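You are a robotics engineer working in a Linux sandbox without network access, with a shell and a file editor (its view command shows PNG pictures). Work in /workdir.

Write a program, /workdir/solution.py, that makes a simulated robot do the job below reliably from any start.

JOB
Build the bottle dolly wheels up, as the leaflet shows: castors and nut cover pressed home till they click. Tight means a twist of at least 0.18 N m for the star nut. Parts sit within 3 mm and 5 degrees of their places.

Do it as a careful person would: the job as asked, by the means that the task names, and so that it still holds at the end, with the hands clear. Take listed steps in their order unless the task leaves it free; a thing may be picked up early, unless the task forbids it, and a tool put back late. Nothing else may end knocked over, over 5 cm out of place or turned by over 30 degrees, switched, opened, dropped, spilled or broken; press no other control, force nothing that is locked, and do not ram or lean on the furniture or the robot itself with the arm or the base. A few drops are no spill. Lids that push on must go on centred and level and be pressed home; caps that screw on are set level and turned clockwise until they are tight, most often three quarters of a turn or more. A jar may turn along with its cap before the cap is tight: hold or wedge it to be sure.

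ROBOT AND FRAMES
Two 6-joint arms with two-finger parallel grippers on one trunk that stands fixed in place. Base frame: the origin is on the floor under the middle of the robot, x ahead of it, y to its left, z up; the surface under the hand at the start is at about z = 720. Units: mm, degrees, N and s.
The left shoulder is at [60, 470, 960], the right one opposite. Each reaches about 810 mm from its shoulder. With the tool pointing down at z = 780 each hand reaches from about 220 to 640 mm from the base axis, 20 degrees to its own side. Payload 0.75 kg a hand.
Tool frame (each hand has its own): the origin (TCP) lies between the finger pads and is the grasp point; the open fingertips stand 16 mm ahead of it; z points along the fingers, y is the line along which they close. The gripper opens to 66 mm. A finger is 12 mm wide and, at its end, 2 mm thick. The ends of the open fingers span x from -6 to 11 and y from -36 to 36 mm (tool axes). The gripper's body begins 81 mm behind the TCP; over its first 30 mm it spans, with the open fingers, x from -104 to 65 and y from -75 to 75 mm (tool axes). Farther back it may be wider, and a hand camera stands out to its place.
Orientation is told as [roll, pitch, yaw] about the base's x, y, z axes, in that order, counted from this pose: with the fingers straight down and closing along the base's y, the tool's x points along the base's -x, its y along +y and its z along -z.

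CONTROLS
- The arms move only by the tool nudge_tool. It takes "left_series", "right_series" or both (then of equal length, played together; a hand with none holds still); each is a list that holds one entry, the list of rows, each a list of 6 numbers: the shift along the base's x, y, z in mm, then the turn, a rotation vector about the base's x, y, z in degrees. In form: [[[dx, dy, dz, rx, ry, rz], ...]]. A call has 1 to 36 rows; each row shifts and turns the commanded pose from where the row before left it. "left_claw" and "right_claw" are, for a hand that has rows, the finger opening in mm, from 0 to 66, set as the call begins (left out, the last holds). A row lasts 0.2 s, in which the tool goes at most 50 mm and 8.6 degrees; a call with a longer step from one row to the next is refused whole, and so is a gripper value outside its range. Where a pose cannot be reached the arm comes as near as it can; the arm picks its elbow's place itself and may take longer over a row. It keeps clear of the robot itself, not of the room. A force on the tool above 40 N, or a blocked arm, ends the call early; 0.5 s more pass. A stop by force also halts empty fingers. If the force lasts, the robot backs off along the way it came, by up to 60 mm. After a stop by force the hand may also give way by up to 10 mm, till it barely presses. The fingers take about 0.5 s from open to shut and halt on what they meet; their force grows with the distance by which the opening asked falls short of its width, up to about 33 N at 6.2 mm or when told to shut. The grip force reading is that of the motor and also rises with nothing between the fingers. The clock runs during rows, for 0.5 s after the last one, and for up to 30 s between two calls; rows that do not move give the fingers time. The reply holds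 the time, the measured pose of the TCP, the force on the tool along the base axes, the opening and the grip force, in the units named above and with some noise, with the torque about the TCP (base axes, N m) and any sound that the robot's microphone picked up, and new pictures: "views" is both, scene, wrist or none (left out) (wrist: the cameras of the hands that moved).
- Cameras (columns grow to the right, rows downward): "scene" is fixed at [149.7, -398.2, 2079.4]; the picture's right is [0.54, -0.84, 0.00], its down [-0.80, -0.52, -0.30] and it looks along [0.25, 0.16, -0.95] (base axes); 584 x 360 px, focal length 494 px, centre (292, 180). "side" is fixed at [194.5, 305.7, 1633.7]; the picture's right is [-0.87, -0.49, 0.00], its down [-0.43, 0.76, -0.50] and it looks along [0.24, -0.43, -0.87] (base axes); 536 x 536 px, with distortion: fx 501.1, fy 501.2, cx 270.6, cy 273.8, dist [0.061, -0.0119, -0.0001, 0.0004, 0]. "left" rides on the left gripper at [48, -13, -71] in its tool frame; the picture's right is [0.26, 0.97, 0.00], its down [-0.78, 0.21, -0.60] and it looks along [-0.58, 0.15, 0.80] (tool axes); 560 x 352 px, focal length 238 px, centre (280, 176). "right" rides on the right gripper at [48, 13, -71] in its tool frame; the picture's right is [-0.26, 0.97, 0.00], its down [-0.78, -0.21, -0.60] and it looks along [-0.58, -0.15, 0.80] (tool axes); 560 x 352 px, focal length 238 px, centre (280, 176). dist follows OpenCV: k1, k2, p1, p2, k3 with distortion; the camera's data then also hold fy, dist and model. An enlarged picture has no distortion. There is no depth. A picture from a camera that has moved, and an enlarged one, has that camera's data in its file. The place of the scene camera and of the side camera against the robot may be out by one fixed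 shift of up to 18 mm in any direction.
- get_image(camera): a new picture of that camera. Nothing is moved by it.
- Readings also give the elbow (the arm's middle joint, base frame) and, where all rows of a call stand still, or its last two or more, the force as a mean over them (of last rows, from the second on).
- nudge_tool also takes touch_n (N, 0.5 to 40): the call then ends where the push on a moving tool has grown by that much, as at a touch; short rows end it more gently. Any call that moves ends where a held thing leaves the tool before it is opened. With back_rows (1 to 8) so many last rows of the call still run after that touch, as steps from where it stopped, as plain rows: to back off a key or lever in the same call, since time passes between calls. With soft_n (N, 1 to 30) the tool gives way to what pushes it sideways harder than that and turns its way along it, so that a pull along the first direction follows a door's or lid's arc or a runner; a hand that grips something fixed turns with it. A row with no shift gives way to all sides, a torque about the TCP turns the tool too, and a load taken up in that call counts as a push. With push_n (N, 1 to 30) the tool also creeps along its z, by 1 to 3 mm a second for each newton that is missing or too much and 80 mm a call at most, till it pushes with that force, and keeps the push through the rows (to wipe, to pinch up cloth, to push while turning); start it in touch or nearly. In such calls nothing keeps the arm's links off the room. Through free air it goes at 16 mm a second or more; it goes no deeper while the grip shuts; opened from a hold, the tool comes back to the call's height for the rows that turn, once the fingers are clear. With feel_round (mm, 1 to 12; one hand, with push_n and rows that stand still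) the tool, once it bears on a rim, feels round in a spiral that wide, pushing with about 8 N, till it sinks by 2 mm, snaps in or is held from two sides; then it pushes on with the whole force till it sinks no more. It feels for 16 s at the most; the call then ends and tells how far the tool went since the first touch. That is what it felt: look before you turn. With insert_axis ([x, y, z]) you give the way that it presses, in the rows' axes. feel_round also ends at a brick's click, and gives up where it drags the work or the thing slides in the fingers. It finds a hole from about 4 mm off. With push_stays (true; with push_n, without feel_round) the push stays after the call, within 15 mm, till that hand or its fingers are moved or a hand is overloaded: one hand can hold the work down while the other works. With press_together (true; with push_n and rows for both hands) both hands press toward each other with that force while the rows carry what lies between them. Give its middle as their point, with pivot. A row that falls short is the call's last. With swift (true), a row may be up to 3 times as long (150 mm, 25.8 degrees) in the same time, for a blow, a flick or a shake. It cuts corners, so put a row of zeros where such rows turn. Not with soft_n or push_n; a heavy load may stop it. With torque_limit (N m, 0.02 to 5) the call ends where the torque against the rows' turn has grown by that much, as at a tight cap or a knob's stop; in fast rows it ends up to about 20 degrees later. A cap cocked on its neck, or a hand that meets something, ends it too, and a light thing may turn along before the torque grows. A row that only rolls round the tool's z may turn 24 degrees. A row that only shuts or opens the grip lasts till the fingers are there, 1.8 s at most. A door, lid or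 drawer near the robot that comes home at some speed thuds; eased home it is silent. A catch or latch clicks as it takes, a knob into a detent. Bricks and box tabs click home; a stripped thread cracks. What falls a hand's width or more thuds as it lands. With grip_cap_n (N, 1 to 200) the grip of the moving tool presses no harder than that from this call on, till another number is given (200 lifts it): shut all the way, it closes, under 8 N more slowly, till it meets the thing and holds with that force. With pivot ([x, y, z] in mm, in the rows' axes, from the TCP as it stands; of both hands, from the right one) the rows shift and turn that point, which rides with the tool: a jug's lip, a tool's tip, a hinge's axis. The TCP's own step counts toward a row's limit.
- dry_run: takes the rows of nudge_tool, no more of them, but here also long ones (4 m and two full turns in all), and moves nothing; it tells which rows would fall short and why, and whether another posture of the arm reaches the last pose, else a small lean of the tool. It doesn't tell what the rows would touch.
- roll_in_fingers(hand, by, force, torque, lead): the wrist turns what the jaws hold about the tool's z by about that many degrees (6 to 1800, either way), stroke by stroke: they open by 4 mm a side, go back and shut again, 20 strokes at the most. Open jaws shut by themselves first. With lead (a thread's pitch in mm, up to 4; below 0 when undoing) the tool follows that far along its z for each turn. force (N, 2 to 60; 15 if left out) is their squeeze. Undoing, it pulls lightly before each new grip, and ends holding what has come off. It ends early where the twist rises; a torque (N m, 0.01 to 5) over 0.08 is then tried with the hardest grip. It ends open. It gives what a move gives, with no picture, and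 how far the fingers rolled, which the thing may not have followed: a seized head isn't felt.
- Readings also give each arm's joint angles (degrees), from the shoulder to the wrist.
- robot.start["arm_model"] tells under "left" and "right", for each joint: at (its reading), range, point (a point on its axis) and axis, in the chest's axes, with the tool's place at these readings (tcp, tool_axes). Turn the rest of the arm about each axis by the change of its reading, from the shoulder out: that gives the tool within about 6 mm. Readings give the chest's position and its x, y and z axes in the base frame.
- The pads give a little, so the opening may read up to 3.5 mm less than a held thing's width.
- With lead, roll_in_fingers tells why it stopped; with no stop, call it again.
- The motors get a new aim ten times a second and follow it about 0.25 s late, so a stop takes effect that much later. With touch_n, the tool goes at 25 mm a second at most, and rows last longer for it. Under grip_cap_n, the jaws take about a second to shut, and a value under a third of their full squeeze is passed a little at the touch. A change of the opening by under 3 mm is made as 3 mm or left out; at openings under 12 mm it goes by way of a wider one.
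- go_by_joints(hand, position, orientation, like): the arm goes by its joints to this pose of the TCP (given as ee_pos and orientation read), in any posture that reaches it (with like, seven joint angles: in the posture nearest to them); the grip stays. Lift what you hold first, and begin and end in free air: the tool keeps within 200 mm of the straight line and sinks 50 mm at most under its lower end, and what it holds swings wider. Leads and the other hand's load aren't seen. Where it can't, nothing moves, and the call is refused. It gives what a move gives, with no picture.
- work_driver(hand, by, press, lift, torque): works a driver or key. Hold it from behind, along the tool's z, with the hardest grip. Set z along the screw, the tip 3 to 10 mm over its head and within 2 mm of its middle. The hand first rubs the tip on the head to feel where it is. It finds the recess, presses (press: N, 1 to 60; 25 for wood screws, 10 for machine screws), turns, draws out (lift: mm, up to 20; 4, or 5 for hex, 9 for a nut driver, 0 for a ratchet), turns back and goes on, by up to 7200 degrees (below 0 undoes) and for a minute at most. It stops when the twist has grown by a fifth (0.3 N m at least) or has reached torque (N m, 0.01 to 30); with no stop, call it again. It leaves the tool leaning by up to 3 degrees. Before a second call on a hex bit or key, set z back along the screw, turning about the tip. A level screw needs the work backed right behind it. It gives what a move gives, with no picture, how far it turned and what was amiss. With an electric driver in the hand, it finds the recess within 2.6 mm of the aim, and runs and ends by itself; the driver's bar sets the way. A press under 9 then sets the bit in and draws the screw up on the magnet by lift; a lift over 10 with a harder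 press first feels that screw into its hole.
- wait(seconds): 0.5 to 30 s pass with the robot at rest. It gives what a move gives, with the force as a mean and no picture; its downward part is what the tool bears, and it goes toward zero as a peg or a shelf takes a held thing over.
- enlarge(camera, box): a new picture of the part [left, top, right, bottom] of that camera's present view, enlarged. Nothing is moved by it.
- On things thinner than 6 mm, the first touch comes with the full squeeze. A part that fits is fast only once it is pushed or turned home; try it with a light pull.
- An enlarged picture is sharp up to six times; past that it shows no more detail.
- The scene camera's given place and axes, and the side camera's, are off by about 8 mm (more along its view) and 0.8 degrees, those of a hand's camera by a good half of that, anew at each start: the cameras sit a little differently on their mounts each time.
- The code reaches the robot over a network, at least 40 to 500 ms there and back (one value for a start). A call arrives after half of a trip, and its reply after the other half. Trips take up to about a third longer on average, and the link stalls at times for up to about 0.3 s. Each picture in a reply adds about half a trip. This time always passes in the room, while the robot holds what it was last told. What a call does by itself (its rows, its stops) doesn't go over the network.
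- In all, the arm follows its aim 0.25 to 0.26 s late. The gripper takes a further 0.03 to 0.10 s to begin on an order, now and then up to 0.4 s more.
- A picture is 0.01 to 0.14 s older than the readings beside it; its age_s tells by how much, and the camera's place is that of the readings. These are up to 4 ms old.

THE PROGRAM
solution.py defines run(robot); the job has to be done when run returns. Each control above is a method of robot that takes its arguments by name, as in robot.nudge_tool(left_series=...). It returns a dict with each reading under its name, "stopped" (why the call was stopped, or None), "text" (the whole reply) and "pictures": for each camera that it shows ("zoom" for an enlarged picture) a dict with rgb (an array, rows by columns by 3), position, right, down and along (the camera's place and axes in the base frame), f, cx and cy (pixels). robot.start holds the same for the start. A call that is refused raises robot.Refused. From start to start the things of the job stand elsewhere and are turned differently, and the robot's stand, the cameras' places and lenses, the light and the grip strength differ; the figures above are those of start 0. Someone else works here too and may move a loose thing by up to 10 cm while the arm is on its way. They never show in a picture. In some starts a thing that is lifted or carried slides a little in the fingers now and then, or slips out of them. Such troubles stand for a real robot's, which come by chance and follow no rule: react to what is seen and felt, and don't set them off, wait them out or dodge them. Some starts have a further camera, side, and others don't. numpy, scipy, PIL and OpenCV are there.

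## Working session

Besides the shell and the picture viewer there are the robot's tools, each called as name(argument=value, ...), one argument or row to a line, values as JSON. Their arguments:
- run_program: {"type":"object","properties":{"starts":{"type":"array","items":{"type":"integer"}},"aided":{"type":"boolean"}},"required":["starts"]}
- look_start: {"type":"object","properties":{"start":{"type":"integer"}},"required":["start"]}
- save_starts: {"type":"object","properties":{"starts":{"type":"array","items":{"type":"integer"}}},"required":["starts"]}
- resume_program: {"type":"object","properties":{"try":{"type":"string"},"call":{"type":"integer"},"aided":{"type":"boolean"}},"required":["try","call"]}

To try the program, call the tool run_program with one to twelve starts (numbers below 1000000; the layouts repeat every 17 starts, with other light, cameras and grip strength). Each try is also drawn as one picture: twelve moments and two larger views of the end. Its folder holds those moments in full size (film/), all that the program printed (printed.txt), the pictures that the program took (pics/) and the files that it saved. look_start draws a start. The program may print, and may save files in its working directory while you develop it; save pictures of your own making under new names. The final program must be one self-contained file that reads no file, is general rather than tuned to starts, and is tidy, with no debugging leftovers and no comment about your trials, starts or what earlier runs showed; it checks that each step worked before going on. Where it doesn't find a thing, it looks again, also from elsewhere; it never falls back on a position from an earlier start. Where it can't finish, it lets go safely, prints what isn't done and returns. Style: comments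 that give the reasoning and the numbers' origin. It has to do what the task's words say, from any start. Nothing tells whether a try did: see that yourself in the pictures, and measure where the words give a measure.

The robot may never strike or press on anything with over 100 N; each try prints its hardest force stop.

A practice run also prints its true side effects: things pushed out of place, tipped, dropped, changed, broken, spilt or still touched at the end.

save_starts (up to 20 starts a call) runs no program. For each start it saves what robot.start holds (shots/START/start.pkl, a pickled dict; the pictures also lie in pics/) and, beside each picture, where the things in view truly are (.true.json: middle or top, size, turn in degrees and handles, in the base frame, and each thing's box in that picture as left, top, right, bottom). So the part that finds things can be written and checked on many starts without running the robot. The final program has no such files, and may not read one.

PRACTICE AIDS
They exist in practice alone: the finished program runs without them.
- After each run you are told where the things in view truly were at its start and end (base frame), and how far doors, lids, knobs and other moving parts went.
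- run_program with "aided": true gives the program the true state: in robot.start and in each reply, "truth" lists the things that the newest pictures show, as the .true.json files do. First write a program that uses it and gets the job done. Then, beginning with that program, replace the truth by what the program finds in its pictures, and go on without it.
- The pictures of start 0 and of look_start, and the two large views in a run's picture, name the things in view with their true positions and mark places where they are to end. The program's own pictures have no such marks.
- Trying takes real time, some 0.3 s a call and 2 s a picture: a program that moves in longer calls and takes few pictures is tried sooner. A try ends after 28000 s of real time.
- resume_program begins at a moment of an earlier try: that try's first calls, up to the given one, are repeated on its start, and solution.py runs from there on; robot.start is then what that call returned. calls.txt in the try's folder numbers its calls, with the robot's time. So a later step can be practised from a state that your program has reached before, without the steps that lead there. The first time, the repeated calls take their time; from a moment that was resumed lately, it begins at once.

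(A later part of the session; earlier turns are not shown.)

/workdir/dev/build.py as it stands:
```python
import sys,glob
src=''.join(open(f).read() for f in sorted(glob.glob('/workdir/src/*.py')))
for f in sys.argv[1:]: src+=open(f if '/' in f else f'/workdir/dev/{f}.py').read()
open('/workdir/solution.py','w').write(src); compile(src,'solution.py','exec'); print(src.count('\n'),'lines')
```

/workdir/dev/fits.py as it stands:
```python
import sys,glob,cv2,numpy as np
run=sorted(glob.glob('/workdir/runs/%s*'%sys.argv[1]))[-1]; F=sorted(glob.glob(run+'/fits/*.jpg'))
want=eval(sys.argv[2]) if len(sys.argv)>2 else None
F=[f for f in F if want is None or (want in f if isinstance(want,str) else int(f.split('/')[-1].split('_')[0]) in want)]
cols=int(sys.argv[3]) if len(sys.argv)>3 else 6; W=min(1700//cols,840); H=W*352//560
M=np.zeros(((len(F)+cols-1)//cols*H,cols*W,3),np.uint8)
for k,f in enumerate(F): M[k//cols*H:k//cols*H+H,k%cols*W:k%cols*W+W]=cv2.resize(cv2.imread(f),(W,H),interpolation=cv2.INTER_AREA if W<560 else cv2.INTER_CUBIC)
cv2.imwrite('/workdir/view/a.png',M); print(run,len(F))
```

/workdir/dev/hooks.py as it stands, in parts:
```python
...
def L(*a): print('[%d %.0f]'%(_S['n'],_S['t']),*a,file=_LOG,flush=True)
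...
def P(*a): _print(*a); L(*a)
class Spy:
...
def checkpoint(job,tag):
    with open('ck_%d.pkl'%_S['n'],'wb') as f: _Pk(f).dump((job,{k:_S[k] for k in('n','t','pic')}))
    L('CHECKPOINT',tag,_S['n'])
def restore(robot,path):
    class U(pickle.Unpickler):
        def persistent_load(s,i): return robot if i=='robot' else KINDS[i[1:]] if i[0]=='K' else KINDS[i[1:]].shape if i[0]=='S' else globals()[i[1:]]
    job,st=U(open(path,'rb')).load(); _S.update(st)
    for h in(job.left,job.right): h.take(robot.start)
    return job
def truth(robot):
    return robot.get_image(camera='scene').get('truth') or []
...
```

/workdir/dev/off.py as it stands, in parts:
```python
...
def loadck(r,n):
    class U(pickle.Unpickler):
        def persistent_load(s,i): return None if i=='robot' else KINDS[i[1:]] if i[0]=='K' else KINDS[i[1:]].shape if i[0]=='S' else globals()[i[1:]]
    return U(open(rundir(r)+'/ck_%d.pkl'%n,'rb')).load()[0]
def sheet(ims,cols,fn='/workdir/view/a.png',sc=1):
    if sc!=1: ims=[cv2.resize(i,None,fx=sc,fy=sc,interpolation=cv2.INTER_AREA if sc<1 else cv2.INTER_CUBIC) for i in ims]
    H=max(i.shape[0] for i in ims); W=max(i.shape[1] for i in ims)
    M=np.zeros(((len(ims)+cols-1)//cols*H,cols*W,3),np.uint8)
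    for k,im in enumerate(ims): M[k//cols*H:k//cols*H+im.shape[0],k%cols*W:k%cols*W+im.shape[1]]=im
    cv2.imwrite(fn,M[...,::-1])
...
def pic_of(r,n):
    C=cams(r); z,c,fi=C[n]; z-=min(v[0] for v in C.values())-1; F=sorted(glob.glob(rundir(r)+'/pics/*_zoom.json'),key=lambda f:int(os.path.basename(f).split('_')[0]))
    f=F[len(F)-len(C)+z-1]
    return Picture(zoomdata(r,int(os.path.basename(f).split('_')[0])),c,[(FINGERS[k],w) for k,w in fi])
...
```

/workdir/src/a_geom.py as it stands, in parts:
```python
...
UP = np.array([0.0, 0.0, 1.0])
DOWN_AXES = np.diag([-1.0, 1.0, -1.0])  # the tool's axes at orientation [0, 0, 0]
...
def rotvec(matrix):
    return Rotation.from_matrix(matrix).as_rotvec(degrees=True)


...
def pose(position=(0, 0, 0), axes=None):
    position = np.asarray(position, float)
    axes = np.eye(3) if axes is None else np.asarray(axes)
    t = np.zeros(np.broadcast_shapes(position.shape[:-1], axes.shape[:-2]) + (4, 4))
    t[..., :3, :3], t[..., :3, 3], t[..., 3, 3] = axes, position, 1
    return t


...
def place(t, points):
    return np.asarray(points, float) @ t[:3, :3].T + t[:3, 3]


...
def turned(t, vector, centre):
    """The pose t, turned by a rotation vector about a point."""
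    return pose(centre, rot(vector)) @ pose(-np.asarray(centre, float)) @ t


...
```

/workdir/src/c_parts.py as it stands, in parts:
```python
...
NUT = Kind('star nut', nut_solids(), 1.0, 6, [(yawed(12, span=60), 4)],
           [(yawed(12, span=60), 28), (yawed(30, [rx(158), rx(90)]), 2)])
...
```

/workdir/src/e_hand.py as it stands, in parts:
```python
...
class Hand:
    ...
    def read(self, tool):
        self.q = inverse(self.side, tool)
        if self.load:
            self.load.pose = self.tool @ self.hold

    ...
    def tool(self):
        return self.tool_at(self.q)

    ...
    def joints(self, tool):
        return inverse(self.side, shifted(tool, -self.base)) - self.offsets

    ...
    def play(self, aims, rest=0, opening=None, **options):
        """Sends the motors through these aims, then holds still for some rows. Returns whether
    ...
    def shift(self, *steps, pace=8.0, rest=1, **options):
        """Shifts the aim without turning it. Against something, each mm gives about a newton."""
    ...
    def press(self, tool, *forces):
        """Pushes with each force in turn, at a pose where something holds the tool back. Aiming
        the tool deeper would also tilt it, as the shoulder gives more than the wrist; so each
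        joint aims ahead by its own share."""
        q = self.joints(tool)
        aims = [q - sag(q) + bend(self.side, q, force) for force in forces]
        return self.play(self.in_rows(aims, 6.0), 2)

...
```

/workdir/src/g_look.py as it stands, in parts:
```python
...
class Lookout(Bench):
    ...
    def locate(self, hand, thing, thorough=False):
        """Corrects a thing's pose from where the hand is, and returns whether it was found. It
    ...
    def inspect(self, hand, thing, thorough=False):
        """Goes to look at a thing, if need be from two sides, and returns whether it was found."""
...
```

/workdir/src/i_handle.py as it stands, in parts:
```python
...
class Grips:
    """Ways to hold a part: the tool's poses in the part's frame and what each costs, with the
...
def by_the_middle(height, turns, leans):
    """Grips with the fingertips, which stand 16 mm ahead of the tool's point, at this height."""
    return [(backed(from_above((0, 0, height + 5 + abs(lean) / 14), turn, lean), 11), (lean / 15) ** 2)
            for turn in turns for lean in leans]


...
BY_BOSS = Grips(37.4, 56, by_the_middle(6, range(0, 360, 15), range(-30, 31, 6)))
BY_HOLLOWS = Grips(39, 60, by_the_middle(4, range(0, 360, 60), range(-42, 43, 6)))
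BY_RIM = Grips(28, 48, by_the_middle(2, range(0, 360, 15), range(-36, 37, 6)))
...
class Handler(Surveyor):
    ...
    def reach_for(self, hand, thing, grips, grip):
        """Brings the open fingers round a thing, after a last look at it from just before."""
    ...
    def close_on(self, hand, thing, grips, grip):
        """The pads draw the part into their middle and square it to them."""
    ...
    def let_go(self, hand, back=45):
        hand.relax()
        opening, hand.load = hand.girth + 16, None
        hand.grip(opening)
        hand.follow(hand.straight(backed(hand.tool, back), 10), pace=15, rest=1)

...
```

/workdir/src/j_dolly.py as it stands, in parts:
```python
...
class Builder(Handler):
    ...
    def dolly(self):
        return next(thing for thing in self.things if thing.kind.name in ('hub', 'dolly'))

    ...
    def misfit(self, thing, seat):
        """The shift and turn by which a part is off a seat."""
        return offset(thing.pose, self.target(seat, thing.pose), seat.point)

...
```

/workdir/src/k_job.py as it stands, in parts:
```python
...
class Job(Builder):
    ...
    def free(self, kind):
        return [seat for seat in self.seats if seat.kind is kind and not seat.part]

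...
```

resume_program(
  try="024_start6",
  call=502,
  aided=true,
)

```text
start 6: the program ran to its end; ended at 753 s after 39 calls; force stops 0; side effects: wd nut is still touched; picture: runs/027_start6/film.png
truly, at the start (base frame, mm): dolly hub middle [393.0, -65.0, 745.0], turned 80.0 degrees; dolly arm middle [250.0, 179.0, 736.0], turned -76.0 degrees; dolly arm middle [304.0, 193.0, 736.0], turned -76.0 degrees; dolly arm middle [359.0, 207.0, 736.0], turned -76.0 degrees; dolly arm middle [413.0, 220.0, 736.0], turned -76.0 degrees; dolly arm middle [467.0, 234.0, 736.0], turned -76.0 degrees; clamp plate middle [277.0, -301.0, 731.0], turned -48.0 degrees; star nut middle [238.0, -412.0, 734.0], turned -90.0 degrees; nut cover middle [308.0, -412.0, 729.0], turned -90.0 degrees; castor middle [385.0, -290.0, 755.0], turned 0.0 degrees; castor middle [385.0, -352.0, 755.0], turned 0.0 degrees; castor middle [519.0, -270.0, 741.0], turned 50.0 degrees; castor middle [521.0, -376.0, 738.0], turned -36.0 degrees; castor middle [455.0, -383.0, 755.0], turned 0.0 degrees; second castor wheel middle [393.0, -352.0, 778.0], turned to -0.0 degrees (shut 0.0, open 360.0); first castor wheel middle [393.0, -290.0, 778.0], turned to 0.0 degrees (shut 0.0, open 360.0)
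truly, at the end (base frame, mm): dolly hub middle [414.0, -59.0, 745.0], turned -145.0 degrees; dolly arm middle [330.0, -30.0, 733.0], turned 162.0 degrees; dolly arm middle [415.0, 30.0, 733.0], turned 89.0 degrees; dolly arm middle [465.0, -131.0, 733.0], turned -55.0 degrees; dolly arm middle [499.0, -33.0, 733.0], turned 16.0 degrees; dolly arm middle [359.0, -129.0, 733.0], turned -128.0 degrees; clamp plate middle [414.0, -59.0, 754.0], turned -14.0 degrees; star nut middle [414.0, -59.0, 781.0], turned 137.0 degrees; nut cover middle [307.0, -411.0, 729.0], turned -90.0 degrees; castor middle [385.0, -289.0, 755.0], turned 0.0 degrees; castor middle [385.0, -351.0, 755.0], turned 0.0 degrees; castor middle [519.0, -270.0, 741.0], turned 49.0 degrees; castor middle [521.0, -376.0, 738.0], turned -36.0 degrees; castor middle [455.0, -382.0, 755.0], turned 0.0 degrees; first castor wheel middle [393.0, -289.0, 778.0], turned to 0.0 degrees (shut 0.0, open 360.0); third castor wheel middle [539.0, -257.0, 739.0], turned to -18.3 degrees (shut 0.0, open 360.0)
truly, parts that move: second castor wheel turns from 0 (shut) to 360 (open) degrees: -0 at the start, -0 to -0 on the way, 0 at the end; first castor wheel turns from 0 (shut) to 360 (open) degrees: 0 at the start, 0 to 0 on the way, 0 at the end; third castor wheel turns from 0 (shut) to 360 (open) degrees: -18.5 at the start, -18.5 to -18.3 on the way, -18.3 at the end
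1.76 times; it has an f, cx and cy of its own
t: 753.0
left_ee_pos: [253.7, 634.9, 1061.4]
left_orientation: [-0.1, -10.0, 39.7]
left_wrist_force: [-0.8, -0.3, -0.5]
left_moment: [0.0, 0.01, -0.01]
left_grip_width: 44.9
left_gripper_force: 0.1
left_joint angles: [-40.6, -26.4, 0.0, 115.8, 0.2, 80.6, -0.9]
left_elbow: [-0.8, 417.9, 1254.9]
right_ee_pos: [410.0, -57.9, 792.9]
right_orientation: [-2.2, 18.7, -150.3]
right_wrist_force: [-5.9, -8.0, 14.1]
right_moment: [-0.29, -0.02, -0.02]
right_grip_width: 43.9
right_gripper_force: 33.3
right_joint angles: [51.4, 38.7, 0.0, 86.9, -8.1, 36.3, -152.9]
right_elbow: [206.0, -286.9, 1157.0]
right joints allow a turn about the tool's z of: [320.0, -20.0]
chest position: [-0.2, -0.2, 959.9]
chest axes: [[1.0, 0.0, 0.0003], [0.0, 1.0, 0.0001], [-0.0003, -0.0001, 1.0]]
```

```bash
cd /workdir; cat runs/027_start6/dev.log | sed 's/  */ /g' | cut -c1-190 | tail -52; python3 dev/fits.py 027 None 4
```

```text
[528 734] CHECKPOINT aimed 528
[529 736] nudge r 3 [ 2. 91. 2.9 0.4 0.1 -0.2] -> [405.5, -59.4, 819.4] F [-3.8, -4.8, 0.4] M [0.0, 0.01, 0.04] w 44.9 
[530 738] nudge r 7 [ 0.7 -2.3 -23.6 -0.2 0.1 -0.1] -> [409.3, -60.2, 797.6] F [-2.3, -2.2, 0.8] M [-0.07, 0.06, 0.05] w 44.9 
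[531 741] nudge r 7 [-1.8 0.2 -0.2 0. 0. 0. ] -> [408.1, -59.0, 797.5] F [0.2, -1.0, 0.4] M [-0.04, 0.05, 0.06] w 44.9 
[532 743] nudge r 7 [-0.4 -0.6 -0. 0. 0. 0. ] -> [407.8, -58.6, 798.4] F [-0.7, -1.0, 0.8] M [-0.03, 0.05, 0.02] w 44.9 
[533 745] nudge r 7 [-0.2 -0.6 -0.4 0. 0. 0. ] -> [405.4, -60.0, 796.1] F [-2.2, -2.4, 1.3] M [-0.07, 0.05, 0.03] w 44.9 
[534 747] nudge r 7 [0.8 0. 0.5 0. 0. 0. ] -> [406.8, -59.8, 797.4] F [-1.0, -0.8, 0.3] M [-0.07, 0.04, 0.05] w 44.9 
[534 747] lined up [ 0.72 -0.09 -2.98 -0. 0.06 -0.12] step [ 0.09 0.12 -2.99]
[534 747] mis [-0.72 0.09 11.98 -0. -0.06 0. ] q [ 51.47 37.88 87.28 -7.44 37.5 -153.36]
[534 747] CHECKPOINT lined 534
[535 748] nudge r 3 [ 0.1 0.1 -3. 0. 0. 0. ] -> [406.9, -59.6, 795.1] F [-2.0, -2.2, 4.0] M [-0.11, 0.1, 0.02] w 44.9 
[535 748] shifted [ 0.09 0.18 -2.29 -0.08 -0.05 0.07]
[535 748] mis [-0.61 0.24 9.69 -0.09 -0.11 0. ]
[536 749] nudge r 3 [ 0. 0. -3. 0. 0. 0.] -> [407.1, -59.6, 795.1] F [-4.0, -5.3, 6.5] M [-0.16, 0.14, 0.03] w 44.9 
[536 749] shifted [ 0.2 0. -0. 0.08 0.05 -0.17]
[536 749] mis [-0.42 0.26 9.68 -0. -0.06 0. ]
[537 750] nudge r 3 [ 0. 0. -3. 0. 0. 0.] -> [407.9, -58.5, 795.1] F [-3.9, -5.6, 10.4] M [-0.21, 0.12, 0.0] w 44.9 
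[537 750] shifted [ 0.81 1.09 -0.02 0.15 -0.26 0.1 ]
[537 750] mis [ 0.49 1.42 9.69 0.14 -0.33 0. ]
[538 752] nudge r 3 [ 0. 0. -3. 0. 0. 0.] -> [409.2, -58.0, 794.2] F [-5.3, -7.1, 12.7] M [-0.18, 0.04, 0.03] w 44.9 
[538 752] shifted [ 1.3 0.49 -0.91 0.15 -0.26 0. ]
[538 752] mis [ 1.89 1.96 8.79 0.29 -0.59 -0. ]
[539 753] nudge r 3 [ 0. 0. -3. 0. 0. 0.] -> [410.0, -57.9, 792.9] F [-5.9, -8.0, 14.1] M [-0.29, -0.02, -0.02] w 43.9 
[539 753] shifted [ 0.79 0.09 -1.3 0.05 -0.09 0. ]
[539 753] mis [ 2.71 2.07 7.5 0.34 -0.68 -0. ]
[540 753] fit#257 nut e0.68 c0.93 s0.90 [412.6 -60.1 782. ] yaw -72.7 tilt 3.9 px/mm 5.8
[540 753] mis [ 1.37 4.08 8.82 4.1 0.68 -0.11]
[541 753] TRUE {'name': 'dolly hub', 'centre': [414.0, -59.0, 745.0], 'yaw': -145.0, 'tilt': 0, 'foot_top_z': [720.0, 771.0]}
[541 753] TRUE {'name': 'clamp plate', 'centre': [414.0, -59.0, 754.0], 'yaw': -14.0, 'tilt': 0, 'foot_top_z': [747.0, 762.0]}
[541 753] TRUE {'name': 'star nut', 'centre': [414.0, -59.0, 781.0], 'yaw': 137.0, 'tilt': 4, 'foot_top_z': [768.0, 794.0]}
[541 753] TRUE {'name': 'nut cover', 'centre': [307.0, -411.0, 729.0], 'yaw': -90.0, 'tilt': 0, 'foot_top_z': [724.0, 735.0]}
[541 753] CHECKPOINT on 541
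[541 753] t: 753.0
left_ee_pos: [253.7, 634.9, 1061.4]
left_orientation: [-0.1, -10.0, 39.7]
left_wrist_force: [-0.8, -0.3, -0.5]
left_moment: [0.0, 0.01, -0.01]
left_grip_width: 44.9
left_gripper_force: 0.1
left_joint angles: [-40.6, -26.4, 0.0, 115.8, 0.2, 80.6, -0.9]
left_elbow: [-0.8, 417.9, 1254.9]
right_ee_pos: [410.0, -57.9, 792.9]
right_orientation: [-2.2, 18.7, -150.3]
right_wrist_force: [-5.9, -8.0, 14.1]
right_moment: [-0.29, -0.02, -0.02]
right_grip_width: 43.9
right_gripper_force: 33.3
right_joint angles: [51.4, 38.7, 0.0, 86.9, -8.1, 36.3, -152.9]
right_elbow: [206.0, -286.9, 1157.0]
right joints allow a turn about the tool's z of: [320.0, -20.0]
chest position: [-0.2, -0.2, 959.9]
chest axes: [[1.0, 0.0, 0.0003], [0.0, 1.0, 0.0001], [-0.0003, -0.0001, 1.0]]
/workdir/runs/027_start6 9
```

View /workdir/view/a.png

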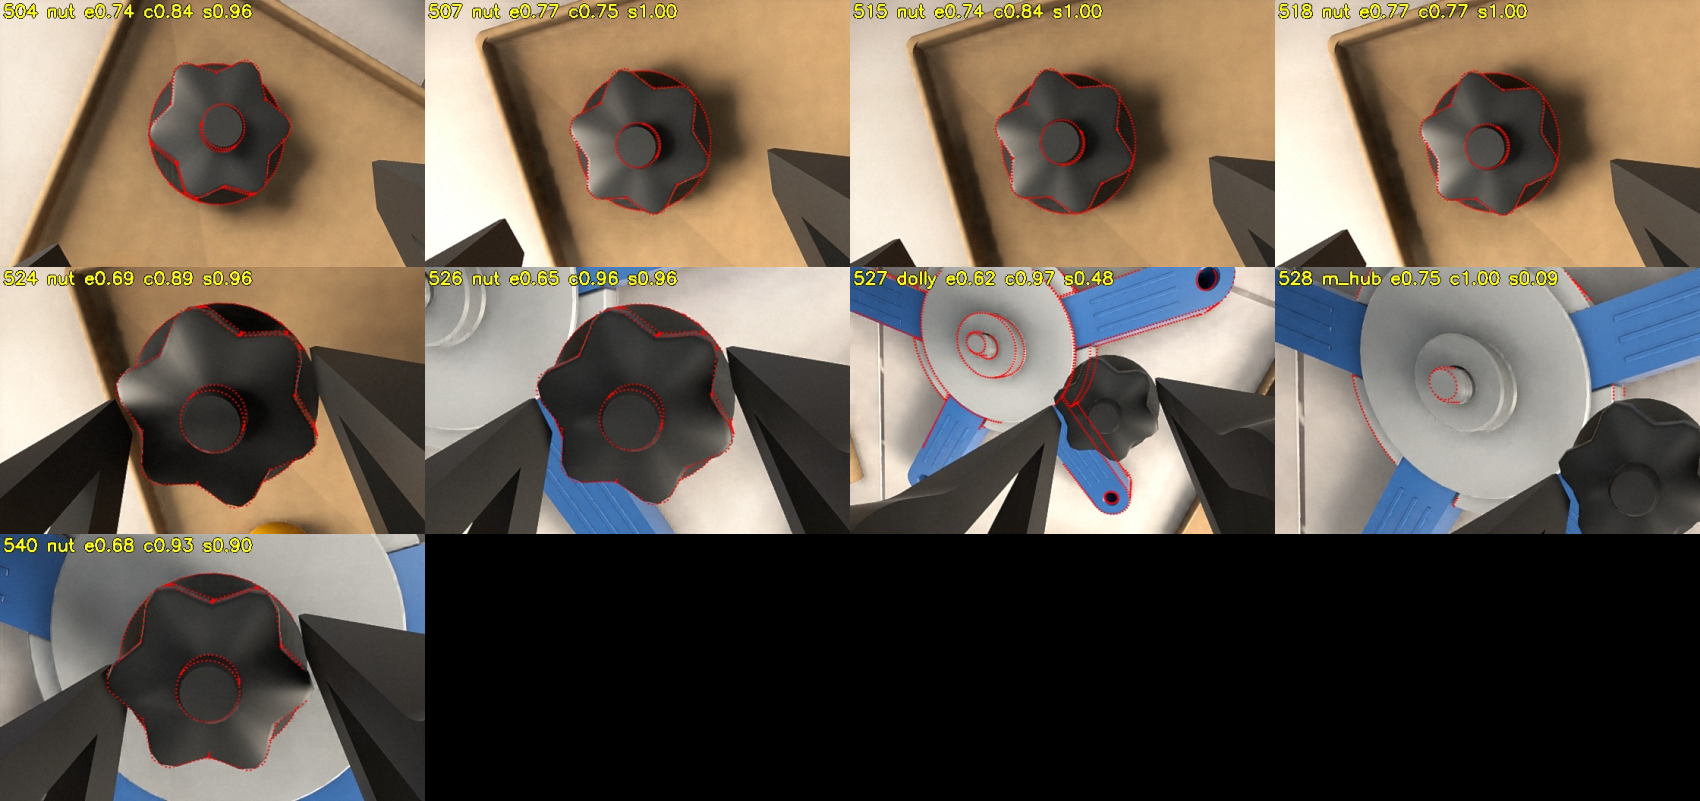

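```bash
cd /workdir; sed -i 's/BY_HOLLOWS = Grips(39, 60/BY_HOLLOWS = Grips(44, 62/' src/i_handle.py; cat > dev/m7.py <<'E'

def tr(robot,*names):
    for t in truth(robot):
        if any(n in t['name'] for n in names): L('TRUE',*[v for k,v in t.items() if k not in('box','size')])
def run(robot):
    robot=Spy(robot); b=restore(robot,'/workdir/runs/027_start6/ck_534.pkl'); h=b.right
    try:
        seat=b.free(NUT)[0]; nut=h.load
        h.shift(-6*UP,pace=2.5); L('mis',b.misfit(h.load,seat)); tr(robot,'star','hub')
        b.let_go(h); tr(robot,'star','hub'); checkpoint(b,'put')
        L(b.inspect(h,nut),b.locate(h,b.dolly),b.misfit(nut,seat))
        G=Grips(44,62,by_the_middle(5,range(0,360,60),(0,)))
        k=np.argmin(np.abs(h.joints(nut.pose@G.tools)[:,5]+135)); 
        b.reach_for(h,nut,G,G.tools[k]); b.close_on(h,nut,G,G.tools[k]); L('q',h.q,'hold',h.hold[:3,3]); tr(robot,'star','hub'); checkpoint(b,'regripped')
        h.press(h.tool,-6*UP); L('mis',b.misfit(nut,seat)); tr(robot,'star','hub')
        for k in range(9):
            h.play([h.aim+[0,0,0,0,0,d] for d in (7.5,15,22.5,30)],2); L('mis',b.misfit(nut,seat),'lag',h.aim-h.q); tr(robot,'star','hub')
        P(h.text[:900])
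    except Setback as e: P('gave up',e)
E
python3 dev/build.py hooks m7
```

```text
1962 lines
```

resume_program(
  try="027_start6",
  call=534,
  aided=true,
)

```text
start 6: the program ran to its end; ended at 760 s after 16 calls; force stops 0; side effects: none; picture: runs/028_start6/film.png
truly, at the start (base frame, mm): dolly hub middle [393.0, -65.0, 745.0], turned 80.0 degrees; dolly arm middle [250.0, 179.0, 736.0], turned -76.0 degrees; dolly arm middle [304.0, 193.0, 736.0], turned -76.0 degrees; dolly arm middle [359.0, 207.0, 736.0], turned -76.0 degrees; dolly arm middle [413.0, 220.0, 736.0], turned -76.0 degrees; dolly arm middle [467.0, 234.0, 736.0], turned -76.0 degrees; clamp plate middle [277.0, -301.0, 731.0], turned -48.0 degrees; star nut middle [238.0, -412.0, 734.0], turned -90.0 degrees; nut cover middle [308.0, -412.0, 729.0], turned -90.0 degrees; castor middle [385.0, -290.0, 755.0], turned 0.0 degrees; castor middle [385.0, -352.0, 755.0], turned 0.0 degrees; castor middle [519.0, -270.0, 741.0], turned 50.0 degrees; castor middle [521.0, -376.0, 738.0], turned -36.0 degrees; castor middle [455.0, -383.0, 755.0], turned 0.0 degrees; second castor wheel middle [393.0, -352.0, 778.0], turned to -0.0 degrees (shut 0.0, open 360.0); first castor wheel middle [393.0, -290.0, 778.0], turned to 0.0 degrees (shut 0.0, open 360.0)
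truly, at the end (base frame, mm): dolly hub middle [412.0, -63.0, 745.0], turned -145.0 degrees; dolly arm middle [329.0, -33.0, 733.0], turned 160.0 degrees; dolly arm middle [415.0, 26.0, 733.0], turned 88.0 degrees; dolly arm middle [463.0, -135.0, 733.0], turned -55.0 degrees; dolly arm middle [497.0, -37.0, 733.0], turned 17.0 degrees; dolly arm middle [358.0, -133.0, 733.0], turned -128.0 degrees; clamp plate middle [413.0, -63.0, 754.0], turned -15.0 degrees; star nut middle [408.0, -4.0, 761.0], turned 119.0 degrees; nut cover middle [307.0, -411.0, 729.0], turned -90.0 degrees; castor middle [385.0, -289.0, 755.0], turned 0.0 degrees; castor middle [385.0, -351.0, 755.0], turned 0.0 degrees; castor middle [519.0, -270.0, 741.0], turned 49.0 degrees; castor middle [521.0, -376.0, 738.0], turned -36.0 degrees; castor middle [455.0, -382.0, 755.0], turned 0.0 degrees; first castor wheel middle [393.0, -289.0, 778.0], turned to 0.0 degrees (shut 0.0, open 360.0); third castor wheel middle [539.0, -257.0, 739.0], turned to -18.3 degrees (shut 0.0, open 360.0)
truly, parts that move: second castor wheel turns from 0 (shut) to 360 (open) degrees: -0 at the start, -0 to -0 on the way, 0 at the end; first castor wheel turns from 0 (shut) to 360 (open) degrees: 0 at the start, 0 to 0 on the way, 0 at the end; third castor wheel turns from 0 (shut) to 360 (open) degrees: -18.5 at the start, -18.5 to -18.3 on the way, -18.3 at the end
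gave up lost track of the star nut
```

```bash
cd /workdir; cat runs/028_start6/dev.log | sed 's/  */ /g' | cut -c1-170 | grep -v "fit#"
```

```text
[535 748] nudge r 4 [ 0. 0. -6. 0. 0. 0.] -> [407.1, -59.3, 795.0] F [-4.0, -3.3, 6.8] M [-0.16, 0.09, 0.02] w 44.9 
[535 748] shifted [ 0.19 0.18 -2.6 0.05 -0.09 0.1 ]
[535 748] mis [-0.39 0.59 9.59 0.05 -0.15 0. ]
[536 748] TRUE dolly hub [412.0, -63.0, 745.0] -145.0 0 [720.0, 771.0]
[536 748] TRUE star nut [412.0, -60.0, 781.0] 123.0 1 [771.0, 792.0]
[536 748] > let_go right
[537 750] nudge r 3 [ 1.7 2.8 9.2 0.5 -0.4 0.3] -> [407.5, -58.5, 796.4] F [-3.5, -3.7, 0.9] M [0.01, -0.07, 0.04] w 44.9 
[538 751] nudge r 1 [0. 0. 0. 0. 0. 0.] {'right_claw': 60.9} -> [407.0, -58.0, 796.4] F [-3.6, -2.3, 0.7] M [0.01, -0.05, -0.01] w 60.9 
[539 752] nudge r 6 [-14.5 -7.6 46.7 0. 0.3 0.3] -> [397.5, -63.9, 836.4] F [3.5, 5.0, -2.7] M [0.04, -0.03, -0.01] w 60.9 
[540 752] TRUE dolly hub [412.0, -63.0, 745.0] -145.0 0 [720.0, 771.0]
[540 752] TRUE star nut [408.0, -4.0, 761.0] 119.0 9 [746.0, 776.0]
[540 752] CHECKPOINT put 540
[541 754] nudge r 3 [ 3.1 0.6 29.3 -2.4 3.5 -4. ] {'right_claw': 66.0} -> [394.9, -65.6, 862.3] F [0.1, -0.7, -3.3] M [0.01, -0.03, 0.06] w 66.0 
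[544 757] nudge r 6 [ -2.9 22.5 -9.7 -20.3 0. 13.7] {'right_claw': 66.0} -> [394.7, -41.5, 863.3] F [-4.2, -6.8, 1.0] M [0.08, -0.03, -0.05] w 66.0 
[547 757] False True [-0.15 0.89 11.15 -0.08 0.79 -0.01]
[548 760] nudge r 5 [ 18.3 -17.6 -5. 11.2 10.6 -12.4] {'right_claw': 62.0} -> [411.1, -57.3, 847.6] F [4.7, 7.1, -0.9] M [-0.08, 0.01, 0.03] w 61.9 
[550 760] SETBACK lost track of the star nut
[550 760] gave up lost track of the star nut
```

```bash
cd /workdir; grep "fit#\|width" runs/027_start6/dev.log | cut -c1-200; cat > dev/t12.py <<'E'
exec(open('/workdir/dev/off.py').read())
for n in (528,534,541):
    b=loadck('027_start6',n); h=b.right; print(n,h.hold[:3,3],place(h.hold,[0,0,10.5]),rotvec(h.hold[:3,:3]@DOWN_AXES),b.dolly.pose[:3,3],b.dolly.tilt,h.load.pose[:3,3],h.tool[:3,3])
for m in b.members: print(m.kind.name,m.pose[:3,3],rotvec(m.pose[:3,:3]))
ims=[]
for n in (526,540):
    p=pic_of('027_start6',n); ims.append(np.clip((p.rgb/255.)**0.6*300,0,255).astype(np.uint8))
sheet(ims,2,sc=1.5)
E
python3 dev/t12.py
```

```text
[504 701] fit#249 nut e0.74 c0.84 s0.96 [ 234.1 -411.3  737.2] yaw 59.9 tilt 0.5 px/mm 4.1
[507 704] fit#250 nut e0.77 c0.75 s1.00 [ 233.6 -411.   737.6] yaw 60.2 tilt 1.0 px/mm 4.1
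[515 715] fit#251 nut e0.74 c0.84 s1.00 [ 234.  -410.6  737.8] yaw 60.0 tilt 1.6 px/mm 4.1
[518 717] fit#252 nut e0.77 c0.77 s1.00 [ 233.4 -410.6  737.4] yaw 60.4 tilt 1.2 px/mm 4.0
[524 727] fit#253 nut e0.69 c0.89 s0.96 [ 233.1 -410.1  777.8] yaw 60.1 tilt 1.0 px/mm 5.8
[524 727] width 44.9 hold [-2.57  0.74 21.43] [  8.91 -17.18 -59.24]
[526 734] fit#254 nut e0.65 c0.96 s0.96 [ 410.3 -149.4  811.5] yaw -86.7 tilt 0.6 px/mm 5.7
[527 734] fit#255 dolly e0.62 c0.97 s0.48 [402.9 -73.6 745.6] yaw -126.6 tilt 1.6 px/mm 1.9
[528 734] fit#256 m_hub e0.75 c1.00 s0.09 [409.8 -64.4 745.9] yaw -126.5 tilt 1.2 px/mm 2.9
[540 753] fit#257 nut e0.68 c0.93 s0.90 [412.6 -60.1 782. ] yaw -72.7 tilt 3.9 px/mm 5.8
left_grip_width: 44.9
right_grip_width: 43.9
528 [-2.67  0.76 21.54] [ 0.67  0.62 11.58] [  8.99 -17.17 -59.4 ] [410.02 -64.64 721.37] 1.5650078917203152 [ 410.19 -149.49  800.93] [ 406.46 -151.26  822.25]
534 [-2.67  0.76 21.54] [ 0.67  0.62 11.58] [  8.99 -17.17 -59.4 ] [410.02 -64.64 721.37] 1.5650078917203152 [410.21 -63.44 774.63] [406.74 -65.14 796.  ]
541 [-2.49 -0.08 19.82] [0.69 0.53 9.83] [ 14.17 -13.   -72.77] [410.02 -64.64 721.37] 1.5650078917203152 [412.3  -59.44 771.48] [409.29 -61.73 791.09]
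hub [-0.57 -0.3  -0.68] [-0.64  0.34 -0.12]
arm [27.88 83.1  -0.85] [-0.17  0.58 71.38]
arm [-71.39  51.07  -0.72] [ -0.62   0.56 144.07]
arm [-72.38 -51.13  -0.65] [   2.12   -0.31 -145.46]
arm [ 27.68 -83.73  -0.25] [  0.5   -0.41 -71.92]
arm [88.08 -1.6  -1.05] [-0.02  1.42 -1.24]
clamp plate [ 0.85 -0.13 26.78] [  0.77   0.38 160.19]
```

View /workdir/view/a.png

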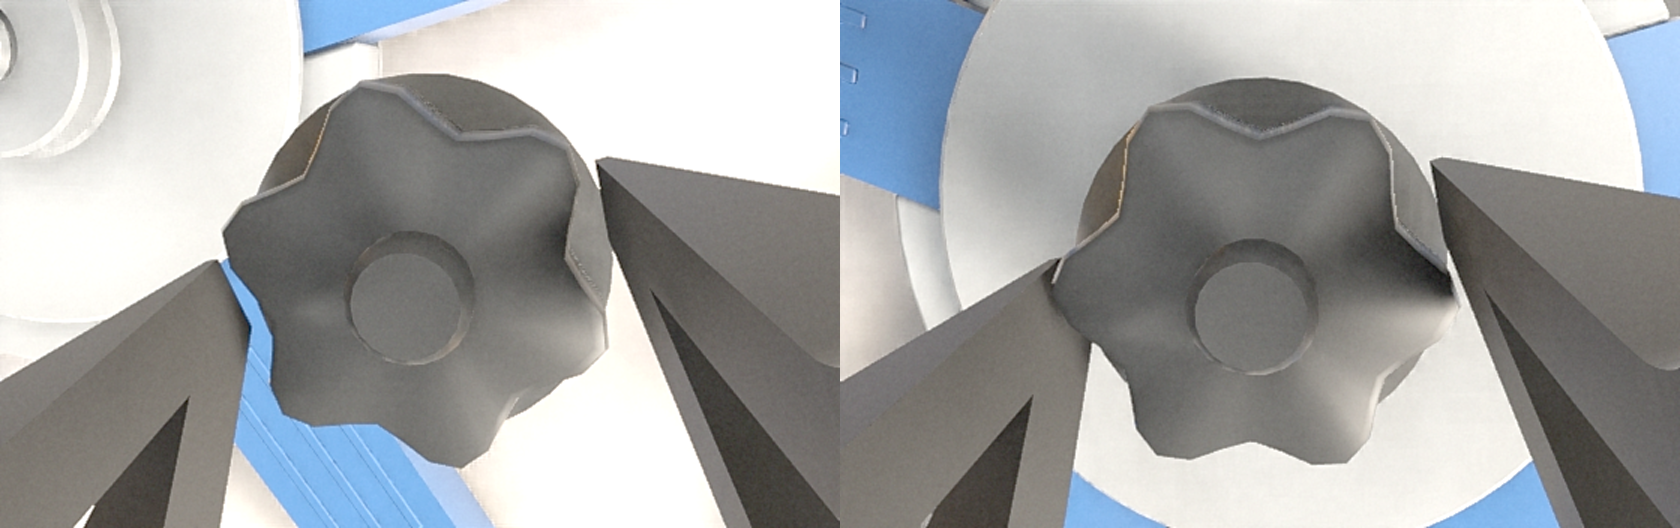

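```bash
cd /workdir; cat > dev/m7.py <<'E'

def tr(robot,*names):
    for t in truth(robot):
        if any(n in t['name'] for n in names): L('TRUE',*[v for k,v in t.items() if k not in('box','size')])
def run(robot):
    robot=Spy(robot); b=restore(robot,'/workdir/runs/027_start6/ck_541.pkl') if 0 else None
    return run2(robot)
def run2(robot):
    class S(dict): pass
    r=robot.wait(seconds=0.5); robot.start=r
    b=restore(robot,'/workdir/runs/027_start6/ck_541.pkl'); h=b.right
    try:
        seat=b.free(NUT)[0]; nut=h.load
        T=h.tool; c=nut.pose[:3,3]
        for k in range(1,7):
            h.press(turned(T,-10*k*UP,c),-6*UP); L('mis',b.misfit(nut,seat)); 
            if k%2==0: tr(robot,'star','hub')
        b.let_go(h); tr(robot,'star','hub'); checkpoint(b,'put')
        L(b.inspect(h,nut),b.locate(h,b.dolly),b.misfit(nut,seat))
        G=Grips(44,62,by_the_middle(3,range(0,360,20),(0,)))
        k=np.argmin(np.abs(h.joints(nut.pose@G.tools)[:,5]+135)); 
        b.reach_for(h,nut,G,G.tools[k]); b.close_on(h,nut,G,G.tools[k]); L('q',h.q,'hold',h.hold[:3,3]); tr(robot,'star','hub'); checkpoint(b,'regripped')
        h.press(h.tool,-6*UP); L('mis',b.misfit(nut,seat)); tr(robot,'star','hub')
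        for k in range(9):
            h.play([h.aim+[0,0,0,0,0,d] for d in (7.5,15,22.5,30)],2); L('mis',b.misfit(nut,seat),'lag',h.aim-h.q); tr(robot,'star','hub')
        P(h.text[:900])
    except Setback as e: P('gave up',e)
E
python3 dev/build.py hooks m7
```

```text
1970 lines
```

resume_program(
  try="027_start6",
  call=541,
  aided=true,
)

```text
start 6: the program ran to its end; ended at 802 s after 45 calls; force stops 0; side effects: wd nut is still touched; picture: runs/029_start6/film.png
truly, at the start (base frame, mm): dolly hub middle [393.0, -65.0, 745.0], turned 80.0 degrees; dolly arm middle [250.0, 179.0, 736.0], turned -76.0 degrees; dolly arm middle [304.0, 193.0, 736.0], turned -76.0 degrees; dolly arm middle [359.0, 207.0, 736.0], turned -76.0 degrees; dolly arm middle [413.0, 220.0, 736.0], turned -76.0 degrees; dolly arm middle [467.0, 234.0, 736.0], turned -76.0 degrees; clamp plate middle [277.0, -301.0, 731.0], turned -48.0 degrees; star nut middle [238.0, -412.0, 734.0], turned -90.0 degrees; nut cover middle [308.0, -412.0, 729.0], turned -90.0 degrees; castor middle [385.0, -290.0, 755.0], turned 0.0 degrees; castor middle [385.0, -352.0, 755.0], turned 0.0 degrees; castor middle [519.0, -270.0, 741.0], turned 50.0 degrees; castor middle [521.0, -376.0, 738.0], turned -36.0 degrees; castor middle [455.0, -383.0, 755.0], turned 0.0 degrees; second castor wheel middle [393.0, -352.0, 778.0], turned to -0.0 degrees (shut 0.0, open 360.0); first castor wheel middle [393.0, -290.0, 778.0], turned to 0.0 degrees (shut 0.0, open 360.0)
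truly, at the end (base frame, mm): dolly hub middle [413.0, -57.0, 747.0], turned -147.0 degrees; dolly arm middle [329.0, -27.0, 735.0], turned 161.0 degrees; dolly arm middle [415.0, 31.0, 734.0], turned 89.0 degrees; dolly arm middle [462.0, -131.0, 734.0], turned -55.0 degrees; dolly arm middle [498.0, -33.0, 734.0], turned 16.0 degrees; dolly arm middle [357.0, -126.0, 735.0], turned -129.0 degrees; clamp plate middle [412.0, -58.0, 757.0], turned -15.0 degrees; star nut middle [413.0, -57.0, 779.0], turned 166.0 degrees; nut cover middle [307.0, -411.0, 729.0], turned -90.0 degrees; castor middle [385.0, -289.0, 755.0], turned 0.0 degrees; castor middle [385.0, -351.0, 755.0], turned 0.0 degrees; castor middle [519.0, -270.0, 741.0], turned 49.0 degrees; castor middle [521.0, -376.0, 738.0], turned -36.0 degrees; castor middle [455.0, -382.0, 755.0], turned 0.0 degrees; first castor wheel middle [393.0, -289.0, 778.0], turned to 0.0 degrees (shut 0.0, open 360.0); third castor wheel middle [539.0, -257.0, 739.0], turned to -18.3 degrees (shut 0.0, open 360.0)
truly, parts that move: second castor wheel turns from 0 (shut) to 360 (open) degrees: -0 at the start, -0 to -0 on the way, -0 at the end; first castor wheel turns from 0 (shut) to 360 (open) degrees: 0 at the start, 0 to 0 on the way, 0 at the end; third castor wheel turns from 0 (shut) to 360 (open) degrees: -18.3 at the start, -18.3 to -18.3 on the way, -18.3 at the end
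t: 801.3
left_ee_pos: [253.7, 634.9, 1061.5]
left_orientation: [-0.1, -10.0, 39.7]
left_wrist_force: [-0.2, -0.6, 0.3]
left_mean force: [0.24, -0.15, -0.02]
left_moment: [0.02, 0.0, 0.03]
left_grip_width: 44.9
left_gripper_force: 0.0
left_joint angles: [-40.6, -26.4, 0.0, 115.8, 0.2, 80.6, -0.9]
left_elbow: [-0.8, 417.9, 1254.9]
right_ee_pos: [412.5, -54.4, 788.0]
right_orientation: [-1.2, 1.5, -90.0]
right_wrist_force: [-0.3, -0.7, 3.4]
right_mean force: [0.17, 0.36, 3.81]
right_moment: [0.09, -0.53, 0.07]
right_grip_width: 43.9
right_gripper_force: 31.7
right_joint angles: [49.0, 50.1, 0.0, 63.3, 2.1, 66.2, 138.2]
right_elbow: [236.1, -267.0, 1107.1]
right joints allow a turn about the tool's z of: [30.0, -310.0]
chest position: [-0.1, -0.1, 959.9]
chest axes: [[1.0, 0.0, 0.0001], [0.0, 1.0, 0.0], [-0.0001, 0.0, 1.0]]
```

```bash
cd /workdir; cat runs/029_start6/dev.log | sed 's/  */ /g' | cut -c1-170 | grep -v "fit#"
```

```text
[1 755] wait r 1 [0 0 0 0 0 0] {'seconds': 0.5} -> [410.3, -57.5, 793.0] F [-5.0, -5.1, 12.7] M [-0.29, 0.0, -0.01] w 43.9 
[542 756] nudge r 5 [ -0.8 0.7 6.5 -0.1 0.6 -10.2] -> [409.2, -57.1, 793.1] F [-1.3, -2.5, 4.4] M [0.05, -0.12, 0.04] w 43.9 
[542 756] mis [ 1.54 2.81 9.43 4.7 0.49 -0.1 ]
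[543 758] nudge r 5 [ -0.8 1.2 0. 0.2 0.3 -10.1] -> [408.8, -56.6, 793.2] F [-2.0, -3.1, 4.6] M [-0.01, -0.1, 0.07] w 43.9 
[543 758] mis [ 1.45 2.64 9.58 4.85 -0.08 -0.09]
[544 758] TRUE dolly hub [414.0, -58.0, 745.0] -145.0 0 [720.0, 771.0]
[544 758] TRUE star nut [414.0, -59.0, 781.0] 117.0 4 [768.0, 794.0]
[545 760] nudge r 5 [ -0.8 1.3 -0. 0.2 0.4 -10.1] -> [408.6, -56.0, 793.1] F [-2.1, -3.7, 6.1] M [-0.01, -0.08, 0.04] w 43.9 
[545 760] mis [ 1.35 2.59 9.53 4.87 -0.44 -0.06]
[546 761] nudge r 5 [ -0.6 1.4 -0. 0.1 0.4 -10.1] -> [408.4, -55.2, 793.0] F [-1.0, -3.9, 4.1] M [-0.04, -0.08, 0.12] w 43.9 
[546 761] mis [ 1.26 2.85 9.5 5.13 -1.18 -0.04]
[547 761] TRUE dolly hub [414.0, -58.0, 745.0] -145.0 0 [720.0, 771.0]
[547 761] TRUE star nut [414.0, -59.0, 781.0] 97.0 4 [768.0, 794.0]
[548 763] nudge r 5 [ -0.4 1.4 0. 0.1 0.4 -10. ] -> [408.9, -54.8, 793.0] F [-2.0, -4.5, 4.7] M [-0.06, -0.06, 0.08] w 43.9 
[548 763] mis [ 1.67 2.61 9.56 4.88 -1.73 -0.02]
[549 765] nudge r 5 [ -0.2 1.3 0.1 0.1 0.4 -10. ] -> [408.6, -54.0, 792.9] F [-2.7, -5.1, 4.1] M [-0.05, -0.01, 0.13] w 43.9 
[549 765] mis [ 1.17 2.74 9.55 4.26 -2.24 -0. ]
[550 765] TRUE dolly hub [414.0, -58.0, 745.0] -145.0 0 [720.0, 771.0]
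[550 765] TRUE star nut [414.0, -59.0, 781.0] 76.0 4 [768.0, 794.0]
[550 765] > let_go right
[551 766] nudge r 3 [ 6.6 1.2 10.8 0.2 -1. 0.2] -> [409.5, -52.7, 794.5] F [-4.3, -5.7, -0.2] M [0.06, 0.01, -0.01] w 43.9 
[552 767] nudge r 1 [0. 0. 0. 0. 0. 0.] {'right_claw': 60.9} -> [410.8, -52.7, 795.3] F [0.4, -0.4, 0.7] M [-0.03, 0.05, -0.03] w 60.9 
[553 770] nudge r 7 [-11.2 10. 53.3 0.6 -0.6 0.3] -> [399.1, -45.1, 834.9] F [0.5, 0.4, -2.7] M [0.06, -0.03, -0.01] w 60.9 
[554 770] TRUE dolly hub [415.0, -57.0, 745.0] -145.0 0 [720.0, 771.0]
[554 770] TRUE star nut [415.0, -57.0, 780.0] 73.0 0 [769.0, 790.0]
[554 770] CHECKPOINT put 554
[555 771] nudge r 3 [ 3.4 -2. 30.2 3.1 4.3 -2.7] {'right_claw': 66.0} -> [399.3, -43.8, 866.0] F [-0.8, -0.1, -3.0] M [0.01, -0.04, -0.03] w 65.8 
[558 771] True True [-1.56 -0.38 9.44 2.55 -2.12 -0.08]
[559 774] nudge r 7 [ 12.9 -14.1 -31.6 2.8 11.7 32.9] {'right_claw': 62.0} -> [415.2, -53.6, 853.5] F [0.1, 0.8, 1.5] M [-0.04, 0.0, -0.02] w 61.9 
[561 776] nudge r 7 [ -2. 2.1 -37.1 -1.4 1.2 -0.1] -> [415.4, -53.5, 815.7] F [0.4, 1.6, 1.8] M [-0.04, 0.0, 0.02] w 61.9 
[562 778] nudge r 7 [-2. -2. -3.4 0. 0. 0. ] -> [413.5, -55.8, 812.3] F [-0.2, -0.9, 1.4] M [-0.08, 0.03, 0.05] w 61.9 
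[562 778] lined up [ 0.21 1.64 -22.02 -0.47 -0.09 -0.21] step [ 0.28 1.36 -22.04]
[563 780] nudge r 4 [ 0.3 1.4 -22. 0. 0. 0. ] -> [413.2, -55.4, 789.5] F [-0.8, -0.9, 2.7] M [-0.05, 0.0, 0.03] w 61.9 
[563 780] shifted [ -0.42 0.25 -22.76 -0.1 -0. -0.1 ]
[564 781] nudge r 1 [0. 0. 0. 0. 0. 0.] {'right_claw': 0.0} -> [413.4, -55.2, 789.3] F [1.0, 0.2, 5.0] M [-0.11, -0.04, 0.0] w 44.2 
[564 781] q [ 48.77 49.27 64.62 2.4 64.96 -131.2 ] hold [ 0.69 -0. 18.28]
[565 781] TRUE dolly hub [415.0, -58.0, 745.0] -145.0 0 [720.0, 771.0]
[565 781] TRUE star nut [415.0, -58.0, 780.0] 73.0 0 [769.0, 790.0]
[565 781] CHECKPOINT regripped 565
[566 783] nudge r 3 [ 1.1 -1.3 0.1 0. 0.3 0.1] -> [413.4, -55.2, 789.3] F [3.0, 1.9, 5.5] M [-0.26, -0.05, -0.01] w 44.2 
[566 783] mis [-1.39 -1.07 8.91 2.18 -1.08 -0.07]
[567 783] TRUE dolly hub [415.0, -58.0, 745.0] -145.0 0 [720.0, 771.0]
[567 783] TRUE star nut [415.0, -58.0, 780.0] 73.0 0 [769.0, 791.0]
[568 785] nudge r 6 [ 0. 0. 0. -0.2 1.3 -30. ] -> [413.3, -55.0, 789.2] F [-0.8, -1.6, 2.5] M [0.28, -0.14, 0.11] w 44.2 
[568 785] mis [-1.61 -1.17 8.81 2.27 -0.92 -0.07] lag [ 0.05 -0.49 0.03 -0.45 0.03 0.83]
[569 785] TRUE dolly hub [415.0, -58.0, 746.0] -145.0 0 [720.0, 771.0]
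[569 785] TRUE star nut [415.0, -57.0, 780.0] 44.0 0 [769.0, 790.0]
[570 787] nudge r 6 [ 0. 0. 0. -0.2 1.3 -30. ] -> [413.9, -54.7, 788.9] F [1.8, 1.5, 2.6] M [0.25, -0.22, 0.1] w 44.0 
[570 787] mis [-1.1 -1.22 8.49 2. -1.34 -0.06] lag [-0.1 -0.56 0.11 0.09 0.14 0.27]
[571 787] TRUE dolly hub [415.0, -58.0, 746.0] -145.0 0 [720.0, 771.0]
[571 787] TRUE star nut [415.0, -57.0, 780.0] 14.0 0 [769.0, 790.0]
[572 789] nudge r 6 [ 0. 0. 0. -0.2 1.3 -30. ] -> [414.0, -54.8, 788.6] F [-0.8, -0.9, 1.7] M [0.22, -0.36, 0.07] w 43.9 
[572 789] mis [-1.25 -1.48 8.19 1.88 -1.57 -0.07] lag [-0.19 -0.51 -0.04 0.39 0.35 0.28]
[573 789] TRUE dolly hub [415.0, -57.0, 746.0] -146.0 0 [720.0, 772.0]
[573 789] TRUE star nut [415.0, -57.0, 780.0] -15.0 0 [769.0, 790.0]
[574 791] nudge r 6 [ 0. 0. 0. -0.2 1.3 -30. ] -> [413.9, -55.1, 788.5] F [-0.6, -0.9, 0.9] M [0.05, -0.38, 0.09] w 43.9 
[574 791] mis [-1.61 -1.82 8.1 1.53 -1.8 -0.07] lag [-0.34 -0.52 -0.04 0.88 0.28 -0.17]
[575 791] TRUE dolly hub [415.0, -58.0, 746.0] -145.0 0 [720.0, 772.0]
[575 791] TRUE star nut [415.0, -58.0, 780.0] -45.0 1 [769.0, 790.0]
[576 793] nudge r 6 [ 0. 0. 0. -0.2 1.3 -30. ] -> [413.7, -55.7, 788.4] F [1.1, 1.2, 3.6] M [-0.35, -0.29, 0.07] w 43.9 
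[576 793] mis [-2.15 -2.27 8.03 1.27 -1.53 -0.06] lag [-0.31 -0.68 0.26 0.89 -0.24 -0.06]
[577 793] TRUE dolly hub [414.0, -58.0, 746.0] -145.0 1 [720.0, 773.0]
[577 793] TRUE star nut [415.0, -59.0, 780.0] -75.0 1 [769.0, 791.0]
[578 795] nudge r 6 [ 0. 0. 0. -0.2 1.3 -30. ] -> [412.4, -56.3, 787.9] F [-0.5, -1.5, 1.9] M [-0.3, -0.12, 0.08] w 43.9 
[578 795] mis [-3.67 -2.67 7.57 0.85 -1.18 -0.03] lag [-0.39 -0.87 0.54 0.95 -0.89 -0.18]
[579 795] TRUE dolly hub [413.0, -59.0, 746.0] -145.0 0 [720.0, 772.0]
[579 795] TRUE star nut [414.0, -59.0, 779.0] -105.0 0 [768.0, 790.0]
[580 797] nudge r 6 [ 0. 0. 0. -0.2 1.3 -30. ] -> [411.9, -56.4, 787.4] F [-2.8, -4.4, 0.1] M [0.12, -0.26, 0.1] w 43.9 
[580 797] mis [-4.22 -2.37 7.09 1.03 -0.82 -0.03] lag [-0.29 -0.94 0.56 0.55 -0.99 0.28]
[581 797] TRUE dolly hub [413.0, -59.0, 745.0] -145.0 0 [720.0, 771.0]
[581 797] TRUE star nut [413.0, -59.0, 779.0] -134.0 0 [768.0, 789.0]
[582 799] nudge r 6 [ 0. 0. 0. -0.2 1.3 -30. ] -> [412.4, -55.2, 787.8] F [-1.5, -1.6, 1.8] M [0.2, -0.31, 0.09] w 43.9 
[582 799] mis [-3.54 -0.85 7.48 1.2 -0.61 -0.04] lag [-0.24 -1.2 1.17 0.26 -1.39 0.45]
[583 799] TRUE dolly hub [413.0, -58.0, 746.0] -146.0 1 [720.0, 773.0]
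[583 799] TRUE star nut [413.0, -58.0, 779.0] -164.0 1 [768.0, 790.0]
[584 801] nudge r 6 [ 0. 0. 0. -0.2 1.3 -30. ] -> [412.5, -54.4, 788.0] F [-0.3, -0.7, 3.4] M [0.09, -0.53, 0.07] w 43.9 
[584 801] mis [-3.1 0.13 7.66 1.44 -0.65 -0.06] lag [-0.23 -1.21 1.21 0.09 -1.26 0.64]
[585 801] TRUE dolly hub [413.0, -57.0, 747.0] -147.0 1 [720.0, 774.0]
[585 801] TRUE star nut [413.0, -57.0, 779.0] 166.0 1 [768.0, 791.0]
[585 801] t: 801.3
left_ee_pos: [253.7, 634.9, 1061.5]
left_orientation: [-0.1, -10.0, 39.7]
left_wrist_force: [-0.2, -0.6, 0.3]
left_mean force: [0.24, -0.15, -0.02]
left_moment: [0.02, 0.0, 0.03]
left_grip_width: 44.9
left_gripper_force: 0.0
left_joint angles: [-40.6, -26.4, 0.0, 115.8, 0.2, 80.6, -0.9]
left_elbow: [-0.8, 417.9, 1254.9]
right_ee_pos: [412.5, -54.4, 788.0]
right_orientation: [-1.2, 1.5, -90.0]
right_wrist_force: [-0.3, -0.7, 3.4]
right_mean force: [0.17, 0.36, 3.81]
right_moment: [0.09, -0.53, 0.07]
right_grip_width: 43.9
right_gripper_force: 31.7
right_joint angles: [49.0, 50.1, 0.0, 63.3, 2.1, 66.2, 138.2]
right_elbow: [236.1, -267.0, 1107.1]
right joints allow a turn about the tool's z of: [30.0, -310.0]
chest position: [-0.1, -0.1, 959.9]
chest axes: [[1.0, 0.0, 0.0001], [0.0, 1.0, 0.0], [-0.0001, 0.0, 1.0]]
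```

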